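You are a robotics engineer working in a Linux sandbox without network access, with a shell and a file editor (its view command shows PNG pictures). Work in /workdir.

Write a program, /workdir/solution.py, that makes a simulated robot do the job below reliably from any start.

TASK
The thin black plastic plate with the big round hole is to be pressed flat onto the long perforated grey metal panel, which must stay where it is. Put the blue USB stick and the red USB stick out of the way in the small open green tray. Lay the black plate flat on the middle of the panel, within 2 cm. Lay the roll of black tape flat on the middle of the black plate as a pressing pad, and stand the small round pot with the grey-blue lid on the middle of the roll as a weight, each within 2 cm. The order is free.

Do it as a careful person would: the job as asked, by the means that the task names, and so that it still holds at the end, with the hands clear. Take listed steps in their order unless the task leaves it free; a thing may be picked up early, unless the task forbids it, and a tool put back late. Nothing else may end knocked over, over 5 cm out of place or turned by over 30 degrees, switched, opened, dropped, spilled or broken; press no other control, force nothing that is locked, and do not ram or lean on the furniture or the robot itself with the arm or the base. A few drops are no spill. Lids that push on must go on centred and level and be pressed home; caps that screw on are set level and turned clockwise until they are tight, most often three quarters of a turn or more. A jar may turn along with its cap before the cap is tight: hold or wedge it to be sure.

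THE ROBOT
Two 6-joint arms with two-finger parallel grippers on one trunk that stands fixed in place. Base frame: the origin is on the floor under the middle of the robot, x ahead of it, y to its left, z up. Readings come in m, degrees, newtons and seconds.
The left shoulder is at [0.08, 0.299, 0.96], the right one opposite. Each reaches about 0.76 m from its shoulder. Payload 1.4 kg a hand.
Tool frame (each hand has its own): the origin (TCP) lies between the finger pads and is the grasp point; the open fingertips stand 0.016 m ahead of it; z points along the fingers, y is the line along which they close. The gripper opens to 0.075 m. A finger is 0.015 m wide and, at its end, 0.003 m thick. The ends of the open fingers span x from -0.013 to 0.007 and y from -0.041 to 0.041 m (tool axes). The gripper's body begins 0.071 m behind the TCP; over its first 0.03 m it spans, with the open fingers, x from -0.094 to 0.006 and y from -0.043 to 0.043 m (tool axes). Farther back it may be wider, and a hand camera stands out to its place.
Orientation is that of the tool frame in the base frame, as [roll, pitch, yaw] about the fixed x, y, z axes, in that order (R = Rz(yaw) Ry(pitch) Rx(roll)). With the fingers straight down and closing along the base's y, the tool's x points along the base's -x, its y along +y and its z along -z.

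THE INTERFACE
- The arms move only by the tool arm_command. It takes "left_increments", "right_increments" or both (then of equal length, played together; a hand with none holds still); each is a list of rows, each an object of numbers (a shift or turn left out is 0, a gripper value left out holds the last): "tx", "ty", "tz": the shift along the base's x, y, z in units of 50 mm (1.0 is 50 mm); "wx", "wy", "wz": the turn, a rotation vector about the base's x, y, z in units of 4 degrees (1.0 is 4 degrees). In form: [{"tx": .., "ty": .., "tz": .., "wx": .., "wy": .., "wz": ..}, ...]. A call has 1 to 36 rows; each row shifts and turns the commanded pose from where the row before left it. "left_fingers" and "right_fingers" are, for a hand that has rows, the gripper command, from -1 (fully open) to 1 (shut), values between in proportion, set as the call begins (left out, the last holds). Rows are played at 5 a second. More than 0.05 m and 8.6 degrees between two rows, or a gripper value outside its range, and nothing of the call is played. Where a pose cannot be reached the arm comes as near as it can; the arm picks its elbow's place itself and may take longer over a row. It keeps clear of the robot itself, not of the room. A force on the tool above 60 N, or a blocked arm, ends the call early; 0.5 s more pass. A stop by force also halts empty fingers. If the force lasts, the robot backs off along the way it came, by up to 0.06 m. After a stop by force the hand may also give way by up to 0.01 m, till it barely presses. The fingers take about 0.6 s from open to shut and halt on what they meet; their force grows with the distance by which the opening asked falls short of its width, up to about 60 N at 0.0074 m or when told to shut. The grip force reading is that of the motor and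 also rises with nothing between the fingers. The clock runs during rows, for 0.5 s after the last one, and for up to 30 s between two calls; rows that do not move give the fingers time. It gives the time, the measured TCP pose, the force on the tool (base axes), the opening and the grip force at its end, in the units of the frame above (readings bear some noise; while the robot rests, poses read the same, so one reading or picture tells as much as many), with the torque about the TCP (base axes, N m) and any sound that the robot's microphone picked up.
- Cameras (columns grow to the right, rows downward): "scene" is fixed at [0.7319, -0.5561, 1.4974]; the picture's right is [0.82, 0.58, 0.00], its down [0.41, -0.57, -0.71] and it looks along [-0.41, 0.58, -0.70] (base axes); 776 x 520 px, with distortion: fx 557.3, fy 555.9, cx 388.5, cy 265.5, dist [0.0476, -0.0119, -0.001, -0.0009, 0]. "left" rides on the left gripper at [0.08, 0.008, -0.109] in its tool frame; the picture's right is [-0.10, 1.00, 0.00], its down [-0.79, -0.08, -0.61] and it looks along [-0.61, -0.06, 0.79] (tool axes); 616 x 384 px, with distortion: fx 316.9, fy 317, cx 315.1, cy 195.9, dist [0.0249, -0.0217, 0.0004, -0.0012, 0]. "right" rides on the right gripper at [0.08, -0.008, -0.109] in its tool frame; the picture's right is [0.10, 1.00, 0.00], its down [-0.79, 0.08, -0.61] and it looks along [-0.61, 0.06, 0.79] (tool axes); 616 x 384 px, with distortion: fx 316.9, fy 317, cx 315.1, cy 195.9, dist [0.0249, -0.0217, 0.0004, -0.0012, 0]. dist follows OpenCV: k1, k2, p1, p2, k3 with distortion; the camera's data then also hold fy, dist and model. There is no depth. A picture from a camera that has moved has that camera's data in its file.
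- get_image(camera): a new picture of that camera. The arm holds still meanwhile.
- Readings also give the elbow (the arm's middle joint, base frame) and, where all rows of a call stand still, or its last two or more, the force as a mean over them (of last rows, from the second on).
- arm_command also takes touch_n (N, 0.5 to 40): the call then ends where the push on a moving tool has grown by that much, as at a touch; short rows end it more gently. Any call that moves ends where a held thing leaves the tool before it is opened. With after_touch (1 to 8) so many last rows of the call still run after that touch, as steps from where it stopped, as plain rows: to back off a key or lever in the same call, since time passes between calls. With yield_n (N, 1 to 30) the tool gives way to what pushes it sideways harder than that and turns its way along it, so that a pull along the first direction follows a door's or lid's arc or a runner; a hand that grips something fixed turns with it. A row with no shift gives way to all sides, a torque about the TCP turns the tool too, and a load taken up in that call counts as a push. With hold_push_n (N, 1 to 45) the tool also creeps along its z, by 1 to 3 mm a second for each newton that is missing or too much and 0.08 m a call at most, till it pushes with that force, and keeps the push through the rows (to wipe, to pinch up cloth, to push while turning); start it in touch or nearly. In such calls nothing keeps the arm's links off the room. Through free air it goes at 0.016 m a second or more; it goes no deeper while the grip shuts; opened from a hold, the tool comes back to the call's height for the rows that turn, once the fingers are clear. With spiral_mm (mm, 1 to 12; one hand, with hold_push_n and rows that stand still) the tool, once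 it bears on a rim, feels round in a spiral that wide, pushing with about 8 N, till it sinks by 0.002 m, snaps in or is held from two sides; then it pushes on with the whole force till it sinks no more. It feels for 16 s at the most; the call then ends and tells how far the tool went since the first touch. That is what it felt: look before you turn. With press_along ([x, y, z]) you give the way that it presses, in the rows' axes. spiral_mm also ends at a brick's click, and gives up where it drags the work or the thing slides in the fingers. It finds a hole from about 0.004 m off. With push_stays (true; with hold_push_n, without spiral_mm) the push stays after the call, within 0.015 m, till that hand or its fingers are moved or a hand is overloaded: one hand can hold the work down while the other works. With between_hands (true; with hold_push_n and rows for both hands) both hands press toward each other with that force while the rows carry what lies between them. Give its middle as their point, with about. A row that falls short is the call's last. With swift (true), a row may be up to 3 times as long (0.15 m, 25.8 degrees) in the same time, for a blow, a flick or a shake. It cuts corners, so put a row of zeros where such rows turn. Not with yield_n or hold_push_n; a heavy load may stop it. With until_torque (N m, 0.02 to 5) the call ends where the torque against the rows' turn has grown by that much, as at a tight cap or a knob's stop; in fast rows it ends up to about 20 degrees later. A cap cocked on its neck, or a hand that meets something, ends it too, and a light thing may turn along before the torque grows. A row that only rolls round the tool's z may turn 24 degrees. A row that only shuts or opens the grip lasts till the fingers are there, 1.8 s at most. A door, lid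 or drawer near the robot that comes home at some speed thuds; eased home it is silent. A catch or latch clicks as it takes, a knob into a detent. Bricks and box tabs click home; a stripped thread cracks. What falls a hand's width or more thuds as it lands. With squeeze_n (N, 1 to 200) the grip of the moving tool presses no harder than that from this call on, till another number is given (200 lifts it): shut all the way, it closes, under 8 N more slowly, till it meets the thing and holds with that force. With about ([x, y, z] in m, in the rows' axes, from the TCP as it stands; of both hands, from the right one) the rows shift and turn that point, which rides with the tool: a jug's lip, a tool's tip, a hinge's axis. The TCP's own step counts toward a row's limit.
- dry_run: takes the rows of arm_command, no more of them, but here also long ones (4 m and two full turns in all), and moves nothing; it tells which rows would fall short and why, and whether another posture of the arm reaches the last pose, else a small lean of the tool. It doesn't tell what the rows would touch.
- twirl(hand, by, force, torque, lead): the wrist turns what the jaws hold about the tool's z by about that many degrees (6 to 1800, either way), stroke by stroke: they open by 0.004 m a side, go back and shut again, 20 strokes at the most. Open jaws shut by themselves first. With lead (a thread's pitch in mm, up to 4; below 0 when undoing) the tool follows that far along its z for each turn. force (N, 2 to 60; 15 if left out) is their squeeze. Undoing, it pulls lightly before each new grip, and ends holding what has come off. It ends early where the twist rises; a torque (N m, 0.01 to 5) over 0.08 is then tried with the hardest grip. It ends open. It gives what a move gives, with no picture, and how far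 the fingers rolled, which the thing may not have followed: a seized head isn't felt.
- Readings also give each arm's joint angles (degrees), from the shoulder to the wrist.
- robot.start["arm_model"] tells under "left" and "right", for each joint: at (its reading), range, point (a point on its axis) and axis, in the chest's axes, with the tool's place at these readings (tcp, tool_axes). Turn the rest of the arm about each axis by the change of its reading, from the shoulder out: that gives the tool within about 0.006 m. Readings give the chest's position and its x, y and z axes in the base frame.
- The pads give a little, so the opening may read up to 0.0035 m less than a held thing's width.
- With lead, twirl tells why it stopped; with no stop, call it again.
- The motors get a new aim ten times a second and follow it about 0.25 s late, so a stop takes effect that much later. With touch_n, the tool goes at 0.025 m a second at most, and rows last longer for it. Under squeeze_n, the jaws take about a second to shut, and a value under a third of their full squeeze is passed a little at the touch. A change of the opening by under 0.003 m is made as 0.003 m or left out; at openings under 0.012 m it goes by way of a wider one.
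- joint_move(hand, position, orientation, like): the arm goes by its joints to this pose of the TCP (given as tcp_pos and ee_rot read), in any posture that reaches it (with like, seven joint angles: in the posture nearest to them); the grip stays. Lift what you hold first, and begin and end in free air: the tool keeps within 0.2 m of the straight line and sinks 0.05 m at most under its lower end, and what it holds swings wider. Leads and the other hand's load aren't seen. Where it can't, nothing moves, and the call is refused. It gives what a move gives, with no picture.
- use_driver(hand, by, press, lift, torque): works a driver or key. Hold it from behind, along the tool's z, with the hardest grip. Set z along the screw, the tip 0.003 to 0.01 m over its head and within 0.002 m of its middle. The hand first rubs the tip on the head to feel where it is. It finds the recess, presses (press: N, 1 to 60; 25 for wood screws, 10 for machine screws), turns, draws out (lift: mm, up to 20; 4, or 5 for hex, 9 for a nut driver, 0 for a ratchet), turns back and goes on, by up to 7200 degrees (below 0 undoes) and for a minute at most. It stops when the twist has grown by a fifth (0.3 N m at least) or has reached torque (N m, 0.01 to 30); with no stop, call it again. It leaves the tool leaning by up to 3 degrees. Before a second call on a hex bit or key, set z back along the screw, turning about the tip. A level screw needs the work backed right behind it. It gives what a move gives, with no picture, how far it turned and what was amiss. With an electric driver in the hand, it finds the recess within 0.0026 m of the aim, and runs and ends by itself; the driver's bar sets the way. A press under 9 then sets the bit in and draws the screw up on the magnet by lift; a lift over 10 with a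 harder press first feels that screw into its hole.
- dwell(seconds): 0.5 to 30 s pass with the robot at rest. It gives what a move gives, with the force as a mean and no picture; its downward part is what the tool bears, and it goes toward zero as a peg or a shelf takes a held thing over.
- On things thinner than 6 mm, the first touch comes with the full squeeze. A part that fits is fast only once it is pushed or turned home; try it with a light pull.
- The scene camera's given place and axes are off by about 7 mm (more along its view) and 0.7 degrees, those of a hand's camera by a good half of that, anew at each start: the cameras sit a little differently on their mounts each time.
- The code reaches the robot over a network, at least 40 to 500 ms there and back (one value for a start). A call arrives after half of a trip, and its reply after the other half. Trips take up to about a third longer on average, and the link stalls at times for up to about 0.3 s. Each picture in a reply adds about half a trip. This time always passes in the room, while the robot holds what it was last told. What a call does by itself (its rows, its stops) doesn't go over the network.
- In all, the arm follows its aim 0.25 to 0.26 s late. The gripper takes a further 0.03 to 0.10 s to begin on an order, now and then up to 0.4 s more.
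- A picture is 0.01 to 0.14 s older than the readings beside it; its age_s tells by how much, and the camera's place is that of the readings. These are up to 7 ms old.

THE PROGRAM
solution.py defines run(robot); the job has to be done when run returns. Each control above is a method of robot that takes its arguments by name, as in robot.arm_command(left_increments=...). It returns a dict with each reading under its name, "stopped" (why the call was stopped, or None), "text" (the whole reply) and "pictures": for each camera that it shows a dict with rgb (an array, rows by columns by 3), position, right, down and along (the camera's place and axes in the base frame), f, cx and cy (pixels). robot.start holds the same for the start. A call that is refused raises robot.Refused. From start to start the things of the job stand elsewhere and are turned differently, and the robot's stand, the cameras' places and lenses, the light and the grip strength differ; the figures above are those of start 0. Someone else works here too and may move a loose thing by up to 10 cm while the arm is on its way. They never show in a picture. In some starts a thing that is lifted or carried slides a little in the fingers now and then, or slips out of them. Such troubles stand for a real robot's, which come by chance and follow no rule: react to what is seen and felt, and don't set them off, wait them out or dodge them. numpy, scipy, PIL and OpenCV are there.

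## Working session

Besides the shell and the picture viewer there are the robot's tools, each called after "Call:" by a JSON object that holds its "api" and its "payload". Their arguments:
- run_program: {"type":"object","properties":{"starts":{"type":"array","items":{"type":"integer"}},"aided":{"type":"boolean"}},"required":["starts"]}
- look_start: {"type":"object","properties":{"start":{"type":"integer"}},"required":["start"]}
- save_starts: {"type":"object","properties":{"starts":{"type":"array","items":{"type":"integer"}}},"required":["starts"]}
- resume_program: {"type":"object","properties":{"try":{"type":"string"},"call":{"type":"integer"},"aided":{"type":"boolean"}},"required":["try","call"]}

Start 0 reads:
clock: 0.0
left_tcp_pos: [0.27, 0.2889, 0.942]
left_ee_rot: [179.6, 0.0, -179.9]
left_ft_force: [-0.6, 0.1, -0.5]
left_ft_torque: [0.0, -0.01, -0.01]
left_opening: 0.0749
left_grip_force: 0.0
left_joint angles: [2.8, -3.1, 0.0, 116.3, 66.8, 90.4, 2.9]
left_elbow: [0.066, 0.2999, 1.2241]
right_tcp_pos: [0.2732, -0.021, 0.9429]
right_ee_rot: [180.0, 0.5, 180.0]
right_ft_force: [0.3, -0.2, 0.0]
right_ft_torque: [0.01, -0.01, 0.01]
right_opening: 0.0749
right_grip_force: 0.1
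right_joint angles: [47.5, 23.8, 0.0, 84.0, 71.9, 90.3, 47.5]
right_elbow: [0.1459, -0.2071, 1.2021]
chest position: [-0.0002, -0.0001, 0.9601]
chest axes: [[1.0, 0.0004, 0.0], [-0.0004, 1.0, 0.0], [0.0, 0.0, 1.0]]
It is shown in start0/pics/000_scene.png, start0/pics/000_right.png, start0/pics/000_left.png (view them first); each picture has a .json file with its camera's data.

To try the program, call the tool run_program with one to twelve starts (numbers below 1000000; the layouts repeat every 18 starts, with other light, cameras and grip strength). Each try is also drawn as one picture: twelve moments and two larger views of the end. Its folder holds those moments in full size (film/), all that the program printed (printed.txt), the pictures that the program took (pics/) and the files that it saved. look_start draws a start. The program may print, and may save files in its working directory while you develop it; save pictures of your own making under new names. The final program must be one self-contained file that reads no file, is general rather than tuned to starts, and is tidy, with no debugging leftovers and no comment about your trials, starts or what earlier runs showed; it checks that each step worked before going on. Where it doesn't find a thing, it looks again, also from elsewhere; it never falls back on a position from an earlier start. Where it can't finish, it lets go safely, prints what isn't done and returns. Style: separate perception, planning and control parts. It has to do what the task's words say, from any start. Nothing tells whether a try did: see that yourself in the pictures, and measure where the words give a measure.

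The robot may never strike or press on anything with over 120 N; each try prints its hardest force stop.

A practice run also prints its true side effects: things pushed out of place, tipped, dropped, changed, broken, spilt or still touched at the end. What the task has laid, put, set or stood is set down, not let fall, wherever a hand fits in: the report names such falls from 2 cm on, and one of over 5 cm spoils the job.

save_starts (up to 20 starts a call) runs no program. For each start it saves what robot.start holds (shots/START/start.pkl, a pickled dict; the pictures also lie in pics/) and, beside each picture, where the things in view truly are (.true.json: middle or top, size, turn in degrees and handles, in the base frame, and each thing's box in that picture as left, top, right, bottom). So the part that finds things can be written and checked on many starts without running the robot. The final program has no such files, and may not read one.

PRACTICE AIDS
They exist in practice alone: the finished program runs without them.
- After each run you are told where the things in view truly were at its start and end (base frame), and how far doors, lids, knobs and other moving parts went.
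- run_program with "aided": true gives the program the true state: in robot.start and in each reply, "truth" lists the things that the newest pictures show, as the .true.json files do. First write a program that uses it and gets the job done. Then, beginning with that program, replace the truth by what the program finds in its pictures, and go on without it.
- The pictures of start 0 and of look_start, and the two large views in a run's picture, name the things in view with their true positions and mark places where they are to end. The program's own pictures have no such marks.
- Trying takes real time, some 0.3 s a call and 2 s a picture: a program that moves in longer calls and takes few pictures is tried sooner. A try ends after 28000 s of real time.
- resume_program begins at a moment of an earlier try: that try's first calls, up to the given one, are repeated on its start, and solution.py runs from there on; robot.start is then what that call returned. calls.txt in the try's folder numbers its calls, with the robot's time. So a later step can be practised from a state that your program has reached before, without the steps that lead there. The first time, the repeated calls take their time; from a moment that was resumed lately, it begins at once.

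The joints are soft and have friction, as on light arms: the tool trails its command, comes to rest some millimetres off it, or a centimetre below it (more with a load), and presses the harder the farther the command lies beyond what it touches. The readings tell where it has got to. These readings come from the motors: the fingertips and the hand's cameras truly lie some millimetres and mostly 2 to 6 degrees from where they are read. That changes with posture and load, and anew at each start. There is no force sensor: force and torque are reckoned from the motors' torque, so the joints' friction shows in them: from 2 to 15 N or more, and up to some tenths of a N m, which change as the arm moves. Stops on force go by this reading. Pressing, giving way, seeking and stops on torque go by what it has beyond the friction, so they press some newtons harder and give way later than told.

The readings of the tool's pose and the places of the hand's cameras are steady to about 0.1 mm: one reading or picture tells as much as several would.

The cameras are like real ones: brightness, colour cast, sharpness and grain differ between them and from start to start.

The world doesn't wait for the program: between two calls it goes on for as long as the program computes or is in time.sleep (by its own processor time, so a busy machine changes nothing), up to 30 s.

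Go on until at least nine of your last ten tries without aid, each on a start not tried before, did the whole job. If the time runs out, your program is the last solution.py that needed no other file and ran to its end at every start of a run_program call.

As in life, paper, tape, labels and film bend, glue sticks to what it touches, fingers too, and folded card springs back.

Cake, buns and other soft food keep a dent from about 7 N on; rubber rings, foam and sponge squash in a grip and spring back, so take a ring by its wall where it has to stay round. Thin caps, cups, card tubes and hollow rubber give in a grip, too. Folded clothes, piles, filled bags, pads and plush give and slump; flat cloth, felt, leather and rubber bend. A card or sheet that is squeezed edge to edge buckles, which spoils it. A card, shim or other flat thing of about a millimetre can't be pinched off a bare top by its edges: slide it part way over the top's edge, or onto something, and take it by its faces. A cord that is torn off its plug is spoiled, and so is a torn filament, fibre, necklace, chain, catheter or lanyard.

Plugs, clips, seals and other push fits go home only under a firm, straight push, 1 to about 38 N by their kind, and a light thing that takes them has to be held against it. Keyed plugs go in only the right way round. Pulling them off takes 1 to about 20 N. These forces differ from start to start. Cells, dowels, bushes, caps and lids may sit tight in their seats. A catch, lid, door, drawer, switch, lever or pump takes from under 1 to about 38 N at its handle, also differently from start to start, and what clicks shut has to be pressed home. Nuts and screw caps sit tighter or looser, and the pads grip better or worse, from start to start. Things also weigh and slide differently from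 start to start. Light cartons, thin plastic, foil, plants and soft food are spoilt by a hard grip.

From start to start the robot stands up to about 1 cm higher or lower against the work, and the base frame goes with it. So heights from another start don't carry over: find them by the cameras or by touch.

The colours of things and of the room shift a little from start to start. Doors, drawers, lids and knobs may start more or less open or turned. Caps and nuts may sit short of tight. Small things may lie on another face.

```bash
cd /workdir; ls -laR . | head -50; cat start0/pics/*.json; nproc; free -g; python3 -c "import cv2, scipy, numpy; print(cv2.__version__, scipy.__version__, numpy.__version__)"; pip list 2>/dev/null
```

```text
.:
total 16
drwxr-xr-x  4 agent agent 4096 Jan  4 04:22 .
drwxr-xr-x 22 root  root  4096 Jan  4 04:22 ..
drwxr-xr-x  2 agent agent 4096 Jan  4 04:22 pics
drwxr-xr-x  3 agent agent 4096 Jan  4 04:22 start0

./pics:
total 8
drwxr-xr-x 2 agent agent 4096 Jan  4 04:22 .
drwxr-xr-x 4 agent agent 4096 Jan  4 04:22 ..

./start0:
total 12
drwxr-xr-x 3 agent agent 4096 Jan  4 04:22 .
drwxr-xr-x 4 agent agent 4096 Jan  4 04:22 ..
drwxr-xr-x 2 agent agent 4096 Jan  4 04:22 pics

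./start0/pics:
total 1196
drwxr-xr-x 2 agent agent   4096 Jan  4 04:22 .
drwxr-xr-x 3 agent agent   4096 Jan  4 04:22 ..
-rw-r--r-- 1 agent agent    276 Jan  1  1970 000_left.json
-rw-r--r-- 1 agent agent 293422 Jan  1  1970 000_left.png
-rw-r--r-- 1 agent agent    279 Jan  1  1970 000_right.json
-rw-r--r-- 1 agent agent 278801 Jan  1  1970 000_right.png
-rw-r--r-- 1 agent agent    277 Jan  1  1970 000_scene.json
-rw-r--r-- 1 agent agent 622779 Jan  1  1970 000_scene.png
{"position": [0.1898, 0.2966, 1.0524], "right": [0.0971, 0.9953, 0.0067], "down": [0.7879, -0.081, 0.6105], "along": [0.6081, -0.0541, -0.792], "f": 316.9, "cx": 315.1, "cy": 195.9, "fy": 317.0, "dist": [0.0249, -0.0217, 0.0004, -0.0012, 0], "model": "radial", "age_s": 0.038}{"position": [0.1924, -0.0297, 1.0525], "right": [-0.0968, 0.9953, -0.0016], "down": [0.7828, 0.0771, 0.6174], "along": [0.6147, 0.0585, -0.7867], "f": 316.9, "cx": 315.1, "cy": 195.9, "fy": 317.0, "dist": [0.0249, -0.0217, 0.0004, -0.0012, 0], "model": "radial", "age_s": 0.035}{"position": [0.7319, -0.5561, 1.4974], "right": [0.8156, 0.5786, 0.0], "down": [0.4074, -0.5743, -0.7101], "along": [-0.4109, 0.5791, -0.7041], "f": 557.3, "cx": 388.5, "cy": 265.5, "fy": 555.9, "dist": [0.0476, -0.0119, -0.001, -0.0009, 0], "model": "radial", "age_s": 0.048}2
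               total        used        free      shared  buff/cache   available
Mem:               3           0           3           0           0           3
Swap:              0           0           0
4.12.0 1.16.1 2.3.5
```

View /workdir/start0/pics/000_scene.png

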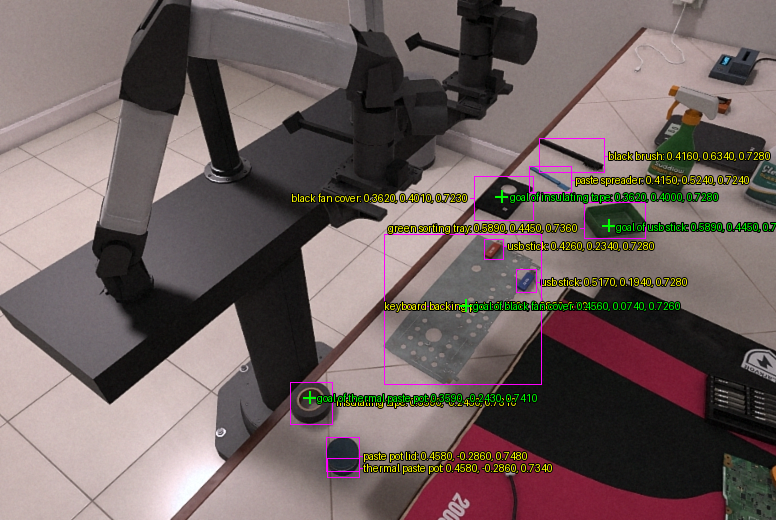

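View /workdir/start0/pics/000_right.png

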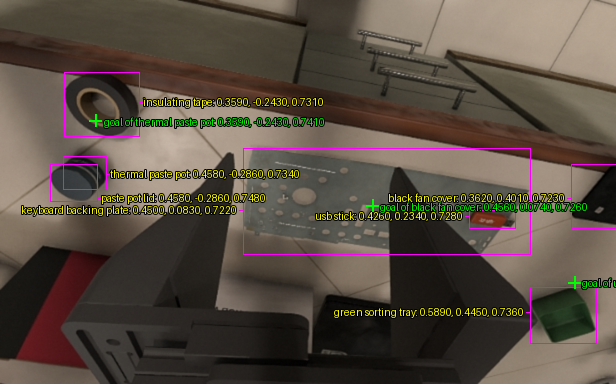

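View /workdir/start0/pics/000_left.png

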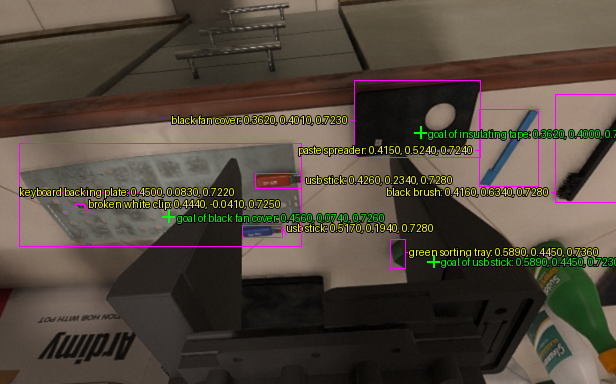

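Call:
{"api": "save_starts", "payload": {"starts": [0,1,2,3,4,5,6,7,8,9,10,11,12,13,14,15,16,17]}}

```text
shots/0: start.pkl, pics/000_scene.true.json, pics/000_right.true.json, pics/000_left.true.json
shots/1: start.pkl, pics/000_scene.true.json, pics/000_right.true.json, pics/000_left.true.json
shots/2: start.pkl, pics/000_scene.true.json, pics/000_right.true.json, pics/000_left.true.json
shots/3: start.pkl, pics/000_scene.true.json, pics/000_right.true.json, pics/000_left.true.json
shots/4: start.pkl, pics/000_scene.true.json, pics/000_right.true.json, pics/000_left.true.json
shots/5: start.pkl, pics/000_scene.true.json, pics/000_right.true.json, pics/000_left.true.json
shots/6: start.pkl, pics/000_scene.true.json, pics/000_right.true.json, pics/000_left.true.json
shots/7: start.pkl, pics/000_scene.true.json, pics/000_right.true.json, pics/000_left.true.json
shots/8: start.pkl, pics/000_scene.true.json, pics/000_right.true.json, pics/000_left.true.json
shots/9: start.pkl, pics/000_scene.true.json, pics/000_right.true.json, pics/000_left.true.json
shots/10: start.pkl, pics/000_scene.true.json, pics/000_right.true.json, pics/000_left.true.json
shots/11: start.pkl, pics/000_scene.true.json, pics/000_right.true.json, pics/000_left.true.json
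shots/12: start.pkl, pics/000_scene.true.json, pics/000_right.true.json, pics/000_left.true.json
shots/13: start.pkl, pics/000_scene.true.json, pics/000_right.true.json, pics/000_left.true.json
shots/14: start.pkl, pics/000_scene.true.json, pics/000_right.true.json, pics/000_left.true.json
shots/15: start.pkl, pics/000_scene.true.json, pics/000_right.true.json, pics/000_left.true.json
shots/16: start.pkl, pics/000_scene.true.json, pics/000_right.true.json, pics/000_left.true.json
shots/17: start.pkl, pics/000_scene.true.json, pics/000_right.true.json, pics/000_left.true.json
```

```bash
cd /workdir; ls -R shots/0; cat shots/0/pics/*.true.json; python3 -c "
import pickle
s=pickle.load(open('shots/0/start.pkl','rb'))
for k,v in s.items():
    if k=='pictures':
        for c,p in v.items(): print(c,{a:(b if a!='rgb' else b.shape) for a,b in p.items()})
    else: print(k,v)
"
```

```text
shots/0:
pics
start.pkl

shots/0/pics:
000_left.json
000_left.png
000_left.true.json
000_right.json
000_right.png
000_right.true.json
000_scene.json
000_scene.png
000_scene.true.json
{"time_s": 0.0, "things": [{"name": "usb stick", "centre": [0.517, 0.194, 0.728], "size": [0.058, 0.018, 0.009], "yaw": 90.0, "tilt": 12, "foot_top_z": [0.721, 0.734], "box": [242, 225, 282, 237]}, {"name": "green sorting tray", "top": [0.589, 0.445, 0.723], "size": [0.088, 0.058], "yaw": -133.0}, {"name": "usb stick", "centre": [0.426, 0.234, 0.728], "size": [0.058, 0.018, 0.009], "yaw": 90.0, "tilt": 0, "foot_top_z": [0.723, 0.732], "box": [255, 173, 301, 188]}, {"name": "black fan cover", "centre": [0.362, 0.401, 0.723], "size": [0.135, 0.082, 0.004], "yaw": 90.0, "tilt": 0, "foot_top_z": [0.721, 0.725], "box": [354, 80, 480, 157]}, {"name": "keyboard backing plate", "centre": [0.45, 0.083, 0.722], "size":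 [0.35, 0.147, 0.002], "yaw": 90.0, "tilt": 0, "foot_top_z": [0.721, 0.723], "box": [19, 143, 301, 246]}, {"name": "insulating tape", "centre": [0.359, -0.243, 0.731], "size": [0.062, 0.062, 0.019], "yaw": -26.0, "tilt": 0, "foot_top_z": [0.721, 0.74]}, {"name": "thermal paste pot", "centre": [0.458, -0.286, 0.734], "size": [0.044, 0.043, 0.026], "yaw": 90.0, "tilt": 0, "foot_top_z": [0.721, 0.747]}, {"name": "broken white clip", "centre": [0.444, -0.041, 0.725], "size": [0.006, 0.008, 0.003], "yaw": 100.0, "tilt": 0, "foot_top_z": [0.723, 0.726], "box": [75, 204, 84, 209]}, {"name": "paste spreader", "centre": [0.415, 0.524, 0.724], "size": [0.11, 0.016, 0.006], "yaw": 165.0, "tilt": 0, "foot_top_z": [0.721, 0.727], "box": [479, 109, 538, 186]}, {"name": "paste pot lid", "centre": [0.458, -0.286, 0.748], "size": [0.046, 0.046, 0.009], "yaw": 90.0, "tilt": 0, "foot_top_z": [0.744, 0.752]}, {"name": "green sorting tray", "centre": [0.589, 0.445, 0.736], "size": [0.1, 0.07, 0.03], "yaw": -133.0, "tilt": 0, "foot_top_z": [0.721, 0.751], "box": [390, 239, 405, 268]}, {"name": "black brush", "centre": [0.416, 0.634, 0.728], "size": [0.17, 0.014, 0.02], "yaw": 172.0, "tilt": 90, "foot_top_z": [0.721, 0.735], "box": [555, 94, 633, 202]}]}{"time_s": 0.0, "things": [{"name": "usb stick", "centre": [0.517, 0.194, 0.728], "size": [0.058, 0.018, 0.009], "yaw": 90.0, "tilt": 12, "foot_top_z": [0.721, 0.734]}, {"name": "green sorting tray", "top": [0.589, 0.445, 0.723], "size": [0.088, 0.058], "yaw": -133.0}, {"name": "usb stick", "centre": [0.426, 0.234, 0.728], "size": [0.058, 0.018, 0.009], "yaw": 90.0, "tilt": 0, "foot_top_z": [0.723, 0.732], "box": [469, 210, 515, 228]}, {"name": "black fan cover", "centre": [0.362, 0.401, 0.723], "size": [0.135, 0.082, 0.004], "yaw": 90.0, "tilt":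 0, "foot_top_z": [0.721, 0.725], "box": [571, 164, 633, 228]}, {"name": "keyboard backing plate", "centre": [0.45, 0.083, 0.722], "size": [0.35, 0.147, 0.002], "yaw": 90.0, "tilt": 0, "foot_top_z": [0.721, 0.723], "box": [243, 148, 530, 254]}, {"name": "insulating tape", "centre": [0.359, -0.243, 0.731], "size": [0.062, 0.062, 0.019], "yaw": -26.0, "tilt": 0, "foot_top_z": [0.721, 0.74], "box": [64, 72, 139, 136]}, {"name": "thermal paste pot", "centre": [0.458, -0.286, 0.734], "size": [0.044, 0.043, 0.026], "yaw": 90.0, "tilt": 0, "foot_top_z": [0.721, 0.747], "box": [63, 156, 106, 189]}, {"name": "broken white clip", "centre": [0.444, -0.041, 0.725], "size": [0.006, 0.008, 0.003], "yaw": 100.0, "tilt": 0, "foot_top_z": [0.723, 0.726]}, {"name": "paste spreader", "centre": [0.415, 0.524, 0.724], "size": [0.11, 0.016, 0.006], "yaw": 165.0, "tilt": 0, "foot_top_z": [0.721, 0.727]}, {"name": "paste pot lid", "centre": [0.458, -0.286, 0.748], "size": [0.046, 0.046, 0.009], "yaw": 90.0, "tilt": 0, "foot_top_z": [0.744, 0.752], "box": [50, 164, 97, 201]}, {"name": "green sorting tray", "centre": [0.589, 0.445, 0.736], "size": [0.1, 0.07, 0.03], "yaw": -133.0, "tilt": 0, "foot_top_z": [0.721, 0.751], "box": [530, 287, 596, 343]}, {"name": "black brush", "centre": [0.416, 0.634, 0.728], "size": [0.17, 0.014, 0.02], "yaw": 172.0, "tilt": 90, "foot_top_z": [0.721, 0.735]}]}{"time_s": 0.0, "things": [{"name": "usb stick", "centre": [0.517, 0.194, 0.728], "size": [0.058, 0.018, 0.009], "yaw": 90.0, "tilt": 12, "foot_top_z": [0.721, 0.734], "box": [516, 269, 536, 292]}, {"name": "green sorting tray", "top": [0.589, 0.445, 0.723], "size": [0.088, 0.058], "yaw": -133.0}, {"name": "usb stick", "centre": [0.426, 0.234, 0.728], "size": [0.058, 0.018, 0.009], "yaw": 90.0, "tilt": 0, "foot_top_z":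 [0.723, 0.732], "box": [484, 239, 503, 259]}, {"name": "black fan cover", "centre": [0.362, 0.401, 0.723], "size": [0.135, 0.082, 0.004], "yaw": 90.0, "tilt": 0, "foot_top_z": [0.721, 0.725], "box": [474, 176, 533, 220]}, {"name": "keyboard backing plate", "centre": [0.45, 0.083, 0.722], "size": [0.35, 0.147, 0.002], "yaw": 90.0, "tilt": 0, "foot_top_z": [0.721, 0.723], "box": [384, 234, 541, 384]}, {"name": "insulating tape", "centre": [0.359, -0.243, 0.731], "size": [0.062, 0.062, 0.019], "yaw": -26.0, "tilt": 0, "foot_top_z": [0.721, 0.74], "box": [290, 382, 332, 424]}, {"name": "thermal paste pot", "centre": [0.458, -0.286, 0.734], "size": [0.044, 0.043, 0.026], "yaw": 90.0, "tilt": 0, "foot_top_z": [0.721, 0.747], "box": [327, 458, 359, 477]}, {"name": "broken white clip", "centre": [0.444, -0.041, 0.725], "size": [0.006, 0.008, 0.003], "yaw": 100.0, "tilt": 0, "foot_top_z": [0.723, 0.726]}, {"name": "paste spreader", "centre": [0.415, 0.524, 0.724], "size": [0.11, 0.016, 0.006], "yaw": 165.0, "tilt": 0, "foot_top_z": [0.721, 0.727], "box": [529, 166, 571, 192]}, {"name": "paste pot lid", "centre": [0.458, -0.286, 0.748], "size": [0.046, 0.046, 0.009], "yaw": 90.0, "tilt": 0, "foot_top_z": [0.744, 0.752], "box": [326, 437, 359, 471]}, {"name": "green sorting tray", "centre": [0.589, 0.445, 0.736], "size": [0.1, 0.07, 0.03], "yaw": -133.0, "tilt": 0, "foot_top_z": [0.721, 0.751], "box": [584, 202, 645, 238]}, {"name": "black brush", "centre": [0.416, 0.634, 0.728], "size": [0.17, 0.014, 0.02], "yaw": 172.0, "tilt": 90, "foot_top_z": [0.721, 0.735], "box": [539, 138, 604, 172]}]}stopped None
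text clock: 0.0
left_tcp_pos: [0.27, 0.2889, 0.942]
left_ee_rot: [179.6, 0.0, -179.9]
left_ft_force: [-0.6, 0.1, -0.5]
left_ft_torque: [0.0, -0.01, -0.01]
left_opening: 0.0749
left_grip_force: 0.0
left_joint angles: [2.8, -3.1, 0.0, 116.3, 66.8, 90.4, 2.9]
left_elbow: [0.066, 0.2999, 1.2241]
right_tcp_pos: [0.2732, -0.021, 0.9429]
right_ee_rot: [180.0, 0.5, 180.0]
right_ft_force: [0.3, -0.2, 0.0]
right_ft_torque: [0.01, -0.01, 0.01]
right_opening: 0.0749
right_grip_force: 0.1
right_joint angles: [47.5, 23.8, 0.0, 84.0, 71.9, 90.3, 47.5]
right_elbow: [0.1459, -0.2071, 1.2021]
chest position: [-0.0002, -0.0001, 0.9601]
chest axes: [[1.0, 0.0004, 0.0], [-0.0004, 1.0, 0.0], [0.0, 0.0, 1.0]]
clock 0.0
left_tcp_pos [0.27, 0.2889, 0.942]
left_ee_rot [179.6, 0.0, -179.9]
left_ft_force [-0.6, 0.1, -0.5]
left_ft_torque [0.0, -0.01, -0.01]
left_opening 0.0749
left_grip_force 0.0
left_joint angles [2.8, -3.1, 0.0, 116.3, 66.8, 90.4, 2.9]
left_elbow [0.066, 0.2999, 1.2241]
right_tcp_pos [0.2732, -0.021, 0.9429]
right_ee_rot [180.0, 0.5, 180.0]
right_ft_force [0.3, -0.2, 0.0]
right_ft_torque [0.01, -0.01, 0.01]
right_opening 0.0749
right_grip_force 0.1
right_joint angles [47.5, 23.8, 0.0, 84.0, 71.9, 90.3, 47.5]
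right_elbow [0.1459, -0.2071, 1.2021]
chest position [-0.0002, -0.0001, 0.9601]
chest axes [[1.0, 0.0004, 0.0], [-0.0004, 1.0, 0.0], [0.0, 0.0, 1.0]]
scene {'position': array([ 0.7319, -0.5561,  1.4974]), 'right': array([0.8156, 0.5786, 0.    ]), 'down': array([ 0.4074, -0.5743, -0.7101]), 'along': array([-0.4109,  0.5791, -0.7041]), 'f': 557.3, 'cx': 388.5, 'cy': 265.5, 'fy': 555.9, 'dist': array([ 0.0476, -0.0119, -0.001 , -0.0009,  0.    ]), 'model': 'radial', 'age_s': 0.048, 'rgb': (520, 776, 3)}
right {'position': array([ 0.1924, -0.0297,  1.0525]), 'right': array([-0.0968,  0.9953, -0.0016]), 'down': array([0.7828, 0.0771, 0.6174]), 'along': array([ 0.6147,  0.0585, -0.7867]), 'f': 316.9, 'cx': 315.1, 'cy': 195.9, 'fy': 317.0, 'dist': array([ 0.0249, -0.0217,  0.0004, -0.0012,  0.    ]), 'model': 'radial', 'age_s': 0.035, 'rgb': (384, 616, 3)}
left {'position': array([0.1898, 0.2966, 1.0524]), 'right': array([0.0971, 0.9953, 0.0067]), 'down': array([ 0.7879, -0.081 ,  0.6105]), 'along': array([ 0.6081, -0.0541, -0.792 ]), 'f': 316.9, 'cx': 315.1, 'cy': 195.9, 'fy': 317.0, 'dist': array([ 0.0249, -0.0217,  0.0004, -0.0012,  0.    ]), 'model': 'radial', 'age_s': 0.038, 'rgb': (384, 616, 3)}
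arm_model {'left': {'at': [2.79, -3.06, 0.0, 116.28, 66.84, 90.43, 2.87], 'range': [[-148.0, 173.0], [-88.0, 118.0], [0.0, 0.0], [2.0, 175.0], [-88.0, 88.0], [2.0, 178.0], [-118.0, 118.0]], 'point': [[0.06, 0.3, -0.0409], [0.08, 0.299, 0.0], [0.08, 0.299, 0.0], [0.0659, 0.2997, 0.2636], [0.3144, 0.2876, 0.2222], [0.3538, 0.2857, 0.1481], [0.3143, 0.2879, 0.1129]], 'axis': [[0.0, 0.0, -1.0], [0.0488, 0.9988, 0.0], [0.0, 0.0, 0.0], [0.0488, 0.9988, 0.0], [0.0488, 0.9988, 0.0], [0.9988, -0.0488, -0.0011], [0.0007, -0.0075, 1.0]], 'slides': [False, False, False, False, False, False, False], 'tcp': [0.2702, 0.2888, -0.0181], 'tool_axes': [[-1.0, -0.0013, 0.0007], [-0.0013, 1.0, 0.0075], [-0.0007, 0.0075, -1.0]]}, 'right': {'at': [47.48, 23.8, 0.0, 84.04, 71.86, 90.34, 47.46], 'range': [[-148.0, 173.0], [-88.0, 118.0], [0.0, 0.0], [2.0, 175.0], [-88.0, 88.0], [2.0, 178.0], [-118.0, 118.0]], 'point': [[0.06, -0.3, -0.0409], [0.0735, -0.2852, 0.0], [0.0735, -0.2852, 0.0], [0.1455, -0.2067, 0.2416], [0.3156, -0.0213, 0.2236], [0.3425, 0.0081, 0.1498], [0.3161, -0.021, 0.1143]], 'axis': [[0.0, 0.0, 1.0], [-0.737, 0.6759, 0.0], [0.0, 0.0, 0.0], [-0.737, 0.6759, 0.0], [-0.737, 0.6759, 0.0], [-0.6759, -0.737, -0.0053], [0.008, -0.0002, -1.0]], 'slides': [False, False, False, False, False, False, False], 'tcp': [0.2732, -0.0211, -0.017], 'tool_axes': [[-1.0, -0.0003, -0.008], [-0.0003, 1.0, -0.0002], [0.008, -0.0002, -1.0]]}}
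```

```bash
cd /workdir; python3 -c "
import json,pickle
for s in range(18):
    t=json.load(open(f'shots/{s}/pics/000_scene.true.json'))['things']
    st=pickle.load(open(f'shots/{s}/start.pkl','rb'))
    print('---',s, st['left_tcp_pos'],st['right_tcp_pos'],st['pictures']['scene']['position'],st['pictures']['scene']['along'],st['pictures']['scene']['f'], st['chest position'])
    for x in t:
        if 'centre' in x: print('  ',x['name'].ljust(24),x['centre'],x['size'],x['yaw'],x['tilt'],x['foot_top_z'],x.get('box'))
"; python3 -c "
import cv2,numpy as np
for k in range(3):
    ims=[cv2.imread(f'/workdir/shots/{s}/pics/000_scene.png') for s in range(k*6,k*6+6)]
    cv2.imwrite(f'/tmp/m{k}.png',np.vstack([np.hstack(ims[i*2:i*2+2]) for i in range(3)]))
"
```

```text
--- 0 [0.27, 0.2889, 0.942] [0.2732, -0.021, 0.9429] [ 0.7319 -0.5561  1.4974] [-0.4109  0.5791 -0.7041] 557.3 [-0.0002, -0.0001, 0.9601]
   usb stick                [0.517, 0.194, 0.728] [0.058, 0.018, 0.009] 90.0 12 [0.721, 0.734] [516, 269, 536, 292]
   usb stick                [0.426, 0.234, 0.728] [0.058, 0.018, 0.009] 90.0 0 [0.723, 0.732] [484, 239, 503, 259]
   black fan cover          [0.362, 0.401, 0.723] [0.135, 0.082, 0.004] 90.0 0 [0.721, 0.725] [474, 176, 533, 220]
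   keyboard backing plate   [0.45, 0.083, 0.722] [0.35, 0.147, 0.002] 90.0 0 [0.721, 0.723] [384, 234, 541, 384]
   insulating tape          [0.359, -0.243, 0.731] [0.062, 0.062, 0.019] -26.0 0 [0.721, 0.74] [290, 382, 332, 424]
   thermal paste pot        [0.458, -0.286, 0.734] [0.044, 0.043, 0.026] 90.0 0 [0.721, 0.747] [327, 458, 359, 477]
   broken white clip        [0.444, -0.041, 0.725] [0.006, 0.008, 0.003] 100.0 0 [0.723, 0.726] None
   paste spreader           [0.415, 0.524, 0.724] [0.11, 0.016, 0.006] 165.0 0 [0.721, 0.727] [529, 166, 571, 192]
   paste pot lid            [0.458, -0.286, 0.748] [0.046, 0.046, 0.009] 90.0 0 [0.744, 0.752] [326, 437, 359, 471]
   green sorting tray       [0.589, 0.445, 0.736] [0.1, 0.07, 0.03] -133.0 0 [0.721, 0.751] [584, 202, 645, 238]
   black brush              [0.416, 0.634, 0.728] [0.17, 0.014, 0.02] 172.0 90 [0.721, 0.735] [539, 138, 604, 172]
--- 1 [0.2914, 0.1639, 0.9913] [0.3299, -0.0555, 0.9341] [0.7629 0.455  1.5941] [-0.404  -0.3902 -0.8274] 502.4 [0.0001, 0.0, 0.96]
   usb stick                [0.503, 0.108, 0.718] [0.058, 0.018, 0.009] 86.0 12 [0.712, 0.725] [337, 320, 361, 345]
   usb stick                [0.415, 0.154, 0.719] [0.058, 0.018, 0.009] 86.0 0 [0.714, 0.723] [385, 305, 410, 329]
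   black fan cover          [0.428, 0.329, 0.714] [0.135, 0.082, 0.004] 86.0 0 [0.712, 0.716] [423, 344, 506, 425]
   keyboard backing plate   [0.428, 0.003, 0.713] [0.35, 0.147, 0.002] 86.0 0 [0.712, 0.714] [266, 214, 425, 352]
   insulating tape          [0.464, -0.252, 0.722] [0.062, 0.062, 0.019] 111.0 0 [0.712, 0.731] [233, 204, 264, 231]
   thermal paste pot        [0.41, -0.366, 0.725] [0.044, 0.043, 0.026] 86.0 0 [0.712, 0.738] [227, 175, 247, 188]
   broken white clip        [0.414, -0.121, 0.716] [0.006, 0.008, 0.003] 96.0 0 [0.714, 0.717] None
   paste pot lid            [0.41, -0.366, 0.739] [0.046, 0.046, 0.009] 86.0 0 [0.734, 0.743] [224, 165, 246, 182]
   white connector          [0.61, -0.37, 0.91] [0.008, 0.01, 0.004] 159.0 1 [0.908, 0.912] [118, 160, 124, 166]
   paste spreader           [0.425, 0.444, 0.715] [0.11, 0.016, 0.006] 161.0 0 [0.712, 0.718] [488, 408, 545, 446]
   green sorting tray       [0.597, 0.351, 0.727] [0.1, 0.07, 0.03] 130.0 0 [0.712, 0.742] [377, 434, 441, 486]
--- 2 [0.2716, 0.1931, 1.0265] [0.3255, -0.0679, 0.9321] [ 0.5156 -0.6998  1.4567] [-0.1718  0.7107 -0.6822] 539.5 [-0.0, 0.0002, 0.9601]
   usb stick                [0.53, 0.146, 0.717] [0.058, 0.018, 0.009] 85.0 12 [0.71, 0.723] [484, 249, 497, 270]
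   usb stick                [0.443, 0.193, 0.717] [0.058, 0.018, 0.009] 85.0 0 [0.712, 0.721] [445, 229, 458, 249]
   black fan cover          [0.437, 0.394, 0.712] [0.135, 0.082, 0.004] 85.0 0 [0.71, 0.714] [439, 169, 484, 206]
   keyboard backing plate   [0.453, 0.042, 0.711] [0.35, 0.147, 0.002] 85.0 0 [0.71, 0.712] [384, 228, 498, 369]
   insulating tape          [0.519, -0.21, 0.72] [0.062, 0.062, 0.019] 172.0 0 [0.71, 0.729] [442, 385, 484, 427]
   thermal paste pot        [0.428, -0.327, 0.723] [0.044, 0.043, 0.026] 85.0 0 [0.71, 0.736] [372, 464, 403, 480]
   paste pot lid            [0.428, -0.327, 0.737] [0.046, 0.046, 0.009] 85.0 0 [0.733, 0.741] [371, 440, 404, 474]
   white connector          [0.679, -0.341, 0.909] [0.008, 0.01, 0.004] 173.0 7 [0.906, 0.912] [607, 436, 616, 448]
--- 3 [0.3566, 0.2939, 0.9487] [0.2678, -0.0448, 0.9502] [ 0.9041 -0.5071  1.525 ] [-0.4976  0.4963 -0.7114] 581.0 [0.0001, -0.0001, 0.96]
   usb stick                [0.528, 0.144, 0.734] [0.058, 0.018, 0.009] 90.0 12 [0.728, 0.74] [483, 272, 507, 294]
   usb stick                [0.437, 0.185, 0.734] [0.058, 0.018, 0.009] 89.0 0 [0.73, 0.739] [459, 238, 483, 257]
   black fan cover          [0.479, 0.326, 0.73] [0.135, 0.082, 0.004] 89.0 0 [0.728, 0.732] [496, 201, 566, 251]
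   keyboard backing plate   [0.459, 0.034, 0.729] [0.35, 0.147, 0.002] 89.0 0 [0.728, 0.73] [333, 231, 514, 374]
   insulating tape          [0.486, -0.188, 0.737] [0.062, 0.062, 0.019] -129.0 0 [0.728, 0.747] [326, 357, 366, 397]
   thermal paste pot        [0.462, -0.336, 0.741] [0.044, 0.043, 0.026] 89.0 0 [0.728, 0.754] [247, 423, 277, 445]
   broken white clip        [0.452, -0.09, 0.731] [0.006, 0.008, 0.003] 100.0 0 [0.73, 0.733] None
   paste spreader           [0.43, 0.475, 0.731] [0.11, 0.016, 0.006] 164.0 0 [0.728, 0.734] [535, 168, 572, 197]
   black brush              [0.433, 0.585, 0.735] [0.17, 0.014, 0.02] 171.0 90 [0.728, 0.742] [554, 139, 615, 180]
   green sorting tray       [0.666, 0.38, 0.743] [0.1, 0.07, 0.03] 108.0 0 [0.728, 0.758] [606, 226, 658, 279]
   paste pot lid            [0.462, -0.336, 0.754] [0.046, 0.046, 0.009] 89.0 0 [0.75, 0.759] [242, 407, 276, 438]Traceback (most recent call last):
  File "<string>", line 8, in <module>
    if 'centre' in x: print('  ',x['name'].ljust(24),x['centre'],x['size'],x['yaw'],x['tilt'],x['foot_top_z'],x.get('box'))
                                                                 ~^^^^^^^^
KeyError: 'size'
```

```bash
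cd /workdir; python3 -c "
import json,pickle
names=set()
for s in range(18):
    T={}
    for c in ['scene','left','right']:
        for x in json.load(open(f'shots/{s}/pics/000_{c}.true.json'))['things']:
            if 'centre' in x: T.setdefault((x['name'],tuple(x['centre'])),x); names.add(x['name'])
    st=pickle.load(open(f'shots/{s}/start.pkl','rb'))
    print('---',s, st['left_tcp_pos'],st['right_tcp_pos'],st['pictures']['scene']['position'],st['pictures']['scene']['f'])
    for k in sorted(T):
        x=T[k]
        if x['name'] in ('usb stick','black fan cover','keyboard backing plate','insulating tape','thermal paste pot','green sorting tray'): print('  ',x['name'][:12].ljust(12),x['centre'],x.get('yaw'),x.get('tilt'),x.get('foot_top_z'))
print(names)
"
```

```text
--- 0 [0.27, 0.2889, 0.942] [0.2732, -0.021, 0.9429] [ 0.7319 -0.5561  1.4974] 557.3
   black fan co [0.362, 0.401, 0.723] 90.0 0 [0.721, 0.725]
   green sortin [0.589, 0.445, 0.736] -133.0 0 [0.721, 0.751]
   insulating t [0.359, -0.243, 0.731] -26.0 0 [0.721, 0.74]
   keyboard bac [0.45, 0.083, 0.722] 90.0 0 [0.721, 0.723]
   thermal past [0.458, -0.286, 0.734] 90.0 0 [0.721, 0.747]
   usb stick    [0.426, 0.234, 0.728] 90.0 0 [0.723, 0.732]
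   usb stick    [0.517, 0.194, 0.728] 90.0 12 [0.721, 0.734]
--- 1 [0.2914, 0.1639, 0.9913] [0.3299, -0.0555, 0.9341] [0.7629 0.455  1.5941] 502.4
   black fan co [0.428, 0.329, 0.714] 86.0 0 [0.712, 0.716]
   green sortin [0.597, 0.351, 0.727] 130.0 0 [0.712, 0.742]
   insulating t [0.464, -0.252, 0.722] 111.0 0 [0.712, 0.731]
   keyboard bac [0.428, 0.003, 0.713] 86.0 0 [0.712, 0.714]
   thermal past [0.41, -0.366, 0.725] 86.0 0 [0.712, 0.738]
   usb stick    [0.415, 0.154, 0.719] 86.0 0 [0.714, 0.723]
   usb stick    [0.503, 0.108, 0.718] 86.0 12 [0.712, 0.725]
--- 2 [0.2716, 0.1931, 1.0265] [0.3255, -0.0679, 0.9321] [ 0.5156 -0.6998  1.4567] 539.5
   black fan co [0.437, 0.394, 0.712] 85.0 0 [0.71, 0.714]
   insulating t [0.519, -0.21, 0.72] 172.0 0 [0.71, 0.729]
   keyboard bac [0.453, 0.042, 0.711] 85.0 0 [0.71, 0.712]
   thermal past [0.428, -0.327, 0.723] 85.0 0 [0.71, 0.736]
   usb stick    [0.443, 0.193, 0.717] 85.0 0 [0.712, 0.721]
   usb stick    [0.53, 0.146, 0.717] 85.0 12 [0.71, 0.723]
--- 3 [0.3566, 0.2939, 0.9487] [0.2678, -0.0448, 0.9502] [ 0.9041 -0.5071  1.525 ] 581.0
   black fan co [0.479, 0.326, 0.73] 89.0 0 [0.728, 0.732]
   green sortin [0.666, 0.38, 0.743] 108.0 0 [0.728, 0.758]
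   insulating t [0.486, -0.188, 0.737] -129.0 0 [0.728, 0.747]
   keyboard bac [0.459, 0.034, 0.729] 89.0 0 [0.728, 0.73]
   thermal past [0.462, -0.336, 0.741] 89.0 0 [0.728, 0.754]
   usb stick    [0.437, 0.185, 0.734] 89.0 0 [0.73, 0.739]
   usb stick    [0.528, 0.144, 0.734] 90.0 12 [0.728, 0.74]
--- 4 [0.3293, 0.2593, 0.9875] [0.265, -0.0675, 0.97] [0.9955 0.4392 1.4129] 531.1
   black fan co [0.412, 0.329, 0.725] 94.0 0 [0.723, 0.727]
   green sortin [0.595, 0.37, 0.738] 4.0 0 [0.723, 0.753]
   insulating t [0.436, -0.188, 0.733] -43.0 0 [0.723, 0.742]
   keyboard bac [0.486, 0.068, 0.724] 94.0 0 [0.723, 0.725]
   thermal past [0.52, -0.3, 0.736] 94.0 0 [0.723, 0.749]
   usb stick    [0.451, 0.217, 0.73] 94.0 0 [0.725, 0.734]
   usb stick    [0.545, 0.184, 0.73] 94.0 12 [0.723, 0.736]
--- 5 [0.3125, 0.2435, 0.99] [0.2704, -0.0407, 0.9853] [ 0.9761 -0.2956  1.4176] 597.2
   black fan co [0.375, 0.349, 0.719] 88.0 0 [0.717, 0.721]
   green sortin [0.525, 0.346, 0.732] -100.0 0 [0.717, 0.747]
   insulating t [0.385, -0.199, 0.726] -123.0 0 [0.717, 0.736]
   keyboard bac [0.455, 0.058, 0.718] 88.0 0 [0.717, 0.719]
   thermal past [0.451, -0.311, 0.73] 88.0 0 [0.717, 0.743]
   usb stick    [0.436, 0.209, 0.723] 88.0 0 [0.719, 0.728]
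   usb stick    [0.526, 0.167, 0.723] 89.0 12 [0.717, 0.729]
--- 6 [0.3024, 0.2552, 1.0098] [0.3278, -0.0661, 0.9425] [0.7882 0.7565 1.3295] 519.5
   black fan co [0.41, 0.309, 0.723] 94.0 0 [0.721, 0.725]
   insulating t [0.584, -0.207, 0.73] -59.0 0 [0.721, 0.74]
   keyboard bac [0.518, 0.07, 0.722] 94.0 0 [0.721, 0.723]
   thermal past [0.549, -0.298, 0.734] 94.0 0 [0.721, 0.747]
   usb stick    [0.485, 0.219, 0.727] 94.0 0 [0.723, 0.732]
   usb stick    [0.579, 0.185, 0.727] 94.0 12 [0.721, 0.733]
--- 7 [0.352, 0.2658, 0.9706] [0.2684, -0.0395, 0.9379] [0.861  0.4822 1.612 ] 484.1
   black fan co [0.481, 0.365, 0.719] 93.0 0 [0.717, 0.721]
   green sortin [0.636, 0.43, 0.732] -54.0 0 [0.717, 0.747]
   insulating t [0.579, -0.131, 0.727] -4.0 0 [0.717, 0.736]
   keyboard bac [0.504, 0.081, 0.718] 93.0 0 [0.717, 0.719]
   thermal past [0.53, -0.288, 0.73] 93.0 0 [0.717, 0.743]
   usb stick    [0.473, 0.23, 0.724] 93.0 0 [0.719, 0.728]
   usb stick    [0.566, 0.195, 0.723] 93.0 12 [0.717, 0.73]
--- 8 [0.3196, 0.3069, 0.9349] [0.2694, -0.0106, 0.9345] [1.0117 0.53   1.5091] 500.5
   black fan co [0.462, 0.42, 0.715] 93.0 0 [0.713, 0.717]
   green sortin [0.649, 0.48, 0.728] 154.0 0 [0.713, 0.743]
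   insulating t [0.474, -0.169, 0.723] 68.0 0 [0.713, 0.732]
   keyboard bac [0.502, 0.081, 0.714] 93.0 0 [0.713, 0.715]
   thermal past [0.525, -0.288, 0.726] 93.0 0 [0.713, 0.739]
   usb stick    [0.472, 0.231, 0.72] 93.0 0 [0.715, 0.724]
   usb stick    [0.564, 0.195, 0.72] 93.0 12 [0.713, 0.726]
--- 9 [0.3644, 0.1577, 0.9415] [0.309, -0.1252, 0.971] [0.8605 0.4672 1.5579] 470.9
   black fan co [0.475, 0.287, 0.721] 87.0 0 [0.719, 0.723]
   green sortin [0.652, 0.349, 0.734] 22.0 0 [0.719, 0.749]
   insulating t [0.538, -0.294, 0.729] 157.0 0 [0.719, 0.738]
   keyboard bac [0.498, -0.023, 0.72] 87.0 0 [0.719, 0.721]
   thermal past [0.489, -0.393, 0.732] 87.0 0 [0.719, 0.745]
   usb stick    [0.482, 0.128, 0.726] 87.0 0 [0.721, 0.73]
   usb stick    [0.571, 0.084, 0.725] 88.0 12 [0.719, 0.732]
--- 10 [0.3043, 0.2492, 1.0079] [0.2716, -0.005, 0.9447] [0.959  0.5628 1.3321] 595.2
   black fan co [0.344, 0.396, 0.725] 96.0 0 [0.723, 0.727]
   green sortin [0.522, 0.382, 0.738] -5.0 0 [0.723, 0.753]
   insulating t [0.408, -0.154, 0.733] 15.0 0 [0.723, 0.742]
   keyboard bac [0.455, 0.077, 0.724] 96.0 0 [0.723, 0.725]
   thermal past [0.5, -0.29, 0.736] 96.0 0 [0.723, 0.749]
   usb stick    [0.416, 0.224, 0.73] 96.0 0 [0.725, 0.734]
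   usb stick    [0.511, 0.194, 0.73] 96.0 12 [0.723, 0.736]
--- 11 [0.2874, 0.2712, 0.9924] [0.2717, 0.0191, 0.9479] [0.7165 0.6075 1.5051] 483.0
   black fan co [0.321, 0.402, 0.728] 94.0 0 [0.726, 0.73]
   green sortin [0.529, 0.42, 0.741] -173.0 0 [0.726, 0.756]
   insulating t [0.478, -0.127, 0.735] -133.0 0 [0.726, 0.745]
   keyboard bac [0.438, 0.117, 0.727] 94.0 0 [0.726, 0.728]
   thermal past [0.47, -0.252, 0.739] 94.0 0 [0.726, 0.752]
   usb stick    [0.404, 0.265, 0.732] 94.0 0 [0.728, 0.737]
   usb stick    [0.497, 0.231, 0.732] 94.0 12 [0.726, 0.738]
--- 12 [0.3507, 0.2455, 0.9436] [0.2691, -0.0455, 0.9437] [1.0897 0.0855 1.5069] 606.4
   black fan co [0.53, 0.276, 0.724] 84.0 0 [0.722, 0.726]
   green sortin [0.664, 0.326, 0.737] -157.0 0 [0.722, 0.752]
   insulating t [0.373, -0.211, 0.731] -78.0 0 [0.722, 0.741]
   keyboard bac [0.452, 0.019, 0.723] 84.0 0 [0.722, 0.724]
   thermal past [0.419, -0.349, 0.735] 84.0 0 [0.722, 0.748]
   usb stick    [0.445, 0.171, 0.728] 84.0 0 [0.724, 0.733]
   usb stick    [0.531, 0.122, 0.728] 84.0 12 [0.722, 0.734]
--- 13 [0.3278, 0.2218, 0.9874] [0.2689, -0.053, 0.9693] [0.8591 0.3523 1.6279] 489.1
   black fan co [0.454, 0.274, 0.713] 87.0 0 [0.711, 0.715]
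   green sortin [0.604, 0.389, 0.726] -142.0 0 [0.711, 0.741]
   insulating t [0.427, -0.24, 0.721] 97.0 0 [0.711, 0.73]
   keyboard bac [0.477, 0.0, 0.712] 87.0 0 [0.711, 0.713]
   thermal past [0.463, -0.369, 0.724] 87.0 0 [0.711, 0.737]
   usb stick    [0.461, 0.152, 0.718] 87.0 0 [0.713, 0.722]
   usb stick    [0.55, 0.107, 0.718] 87.0 12 [0.711, 0.724]
--- 14 [0.3628, 0.3453, 0.9437] [0.271, -0.017, 0.9454] [ 0.5541 -0.425   1.6219] 511.4
   black fan co [0.341, 0.41, 0.725] 92.0 0 [0.723, 0.727]
   green sortin [0.582, 0.376, 0.738] 8.0 0 [0.723, 0.753]
   insulating t [0.51, -0.159, 0.733] 37.0 0 [0.723, 0.742]
   keyboard bac [0.446, 0.107, 0.724] 92.0 0 [0.723, 0.725]
   thermal past [0.467, -0.262, 0.736] 92.0 0 [0.723, 0.749]
   usb stick    [0.416, 0.256, 0.73] 92.0 0 [0.725, 0.734]
   usb stick    [0.509, 0.22, 0.729] 92.0 12 [0.723, 0.736]
--- 15 [0.3029, 0.2549, 1.0216] [0.2711, -0.0247, 0.9738] [0.7221 0.5467 1.5119] 485.0
   black fan co [0.352, 0.351, 0.714] 93.0 0 [0.712, 0.716]
   green sortin [0.546, 0.359, 0.727] 41.0 0 [0.712, 0.742]
   insulating t [0.534, -0.225, 0.721] -65.0 0 [0.712, 0.731]
   keyboard bac [0.438, 0.029, 0.713] 93.0 0 [0.712, 0.714]
   thermal past [0.465, -0.339, 0.725] 93.0 0 [0.712, 0.738]
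   usb stick    [0.407, 0.178, 0.718] 93.0 0 [0.714, 0.723]
   usb stick    [0.5, 0.143, 0.718] 93.0 12 [0.712, 0.724]
--- 16 [0.3578, 0.2475, 0.9494] [0.272, -0.0322, 0.9487] [ 0.7399 -0.6455  1.3524] 539.2
   black fan co [0.331, 0.316, 0.729] 95.0 0 [0.727, 0.731]
   green sortin [0.559, 0.343, 0.742] -78.0 0 [0.727, 0.757]
   insulating t [0.541, -0.224, 0.737] -55.0 0 [0.727, 0.746]
   keyboard bac [0.447, 0.052, 0.728] 95.0 0 [0.727, 0.729]
   thermal past [0.489, -0.316, 0.74] 95.0 0 [0.727, 0.753]
   usb stick    [0.41, 0.199, 0.734] 95.0 0 [0.729, 0.738]
   usb stick    [0.504, 0.168, 0.734] 96.0 12 [0.727, 0.74]
--- 17 [0.2995, 0.3076, 0.9466] [0.2716, -0.0116, 0.9484] [0.9124 0.5323 1.4956] 520.1
   black fan co [0.391, 0.368, 0.728] 92.0 0 [0.726, 0.73]
   green sortin [0.576, 0.43, 0.741] -70.0 0 [0.726, 0.756]
   insulating t [0.589, -0.197, 0.736] 120.0 0 [0.726, 0.745]
   keyboard bac [0.49, 0.095, 0.727] 92.0 0 [0.726, 0.728]
   thermal past [0.509, -0.275, 0.739] 92.0 0 [0.726, 0.752]
   usb stick    [0.462, 0.244, 0.733] 92.0 0 [0.728, 0.737]
   usb stick    [0.554, 0.207, 0.732] 92.0 12 [0.726, 0.739]
{'paste spreader', 'broken white clip', 'paste pot lid', 'thermal paste pot', 'white connector', 'alcohol spray', 'green sorting tray', 'keyboard backing plate', 'usb stick', 'alcohol spray trigger', 'insulating tape', 'black fan cover', 'black brush'}
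```

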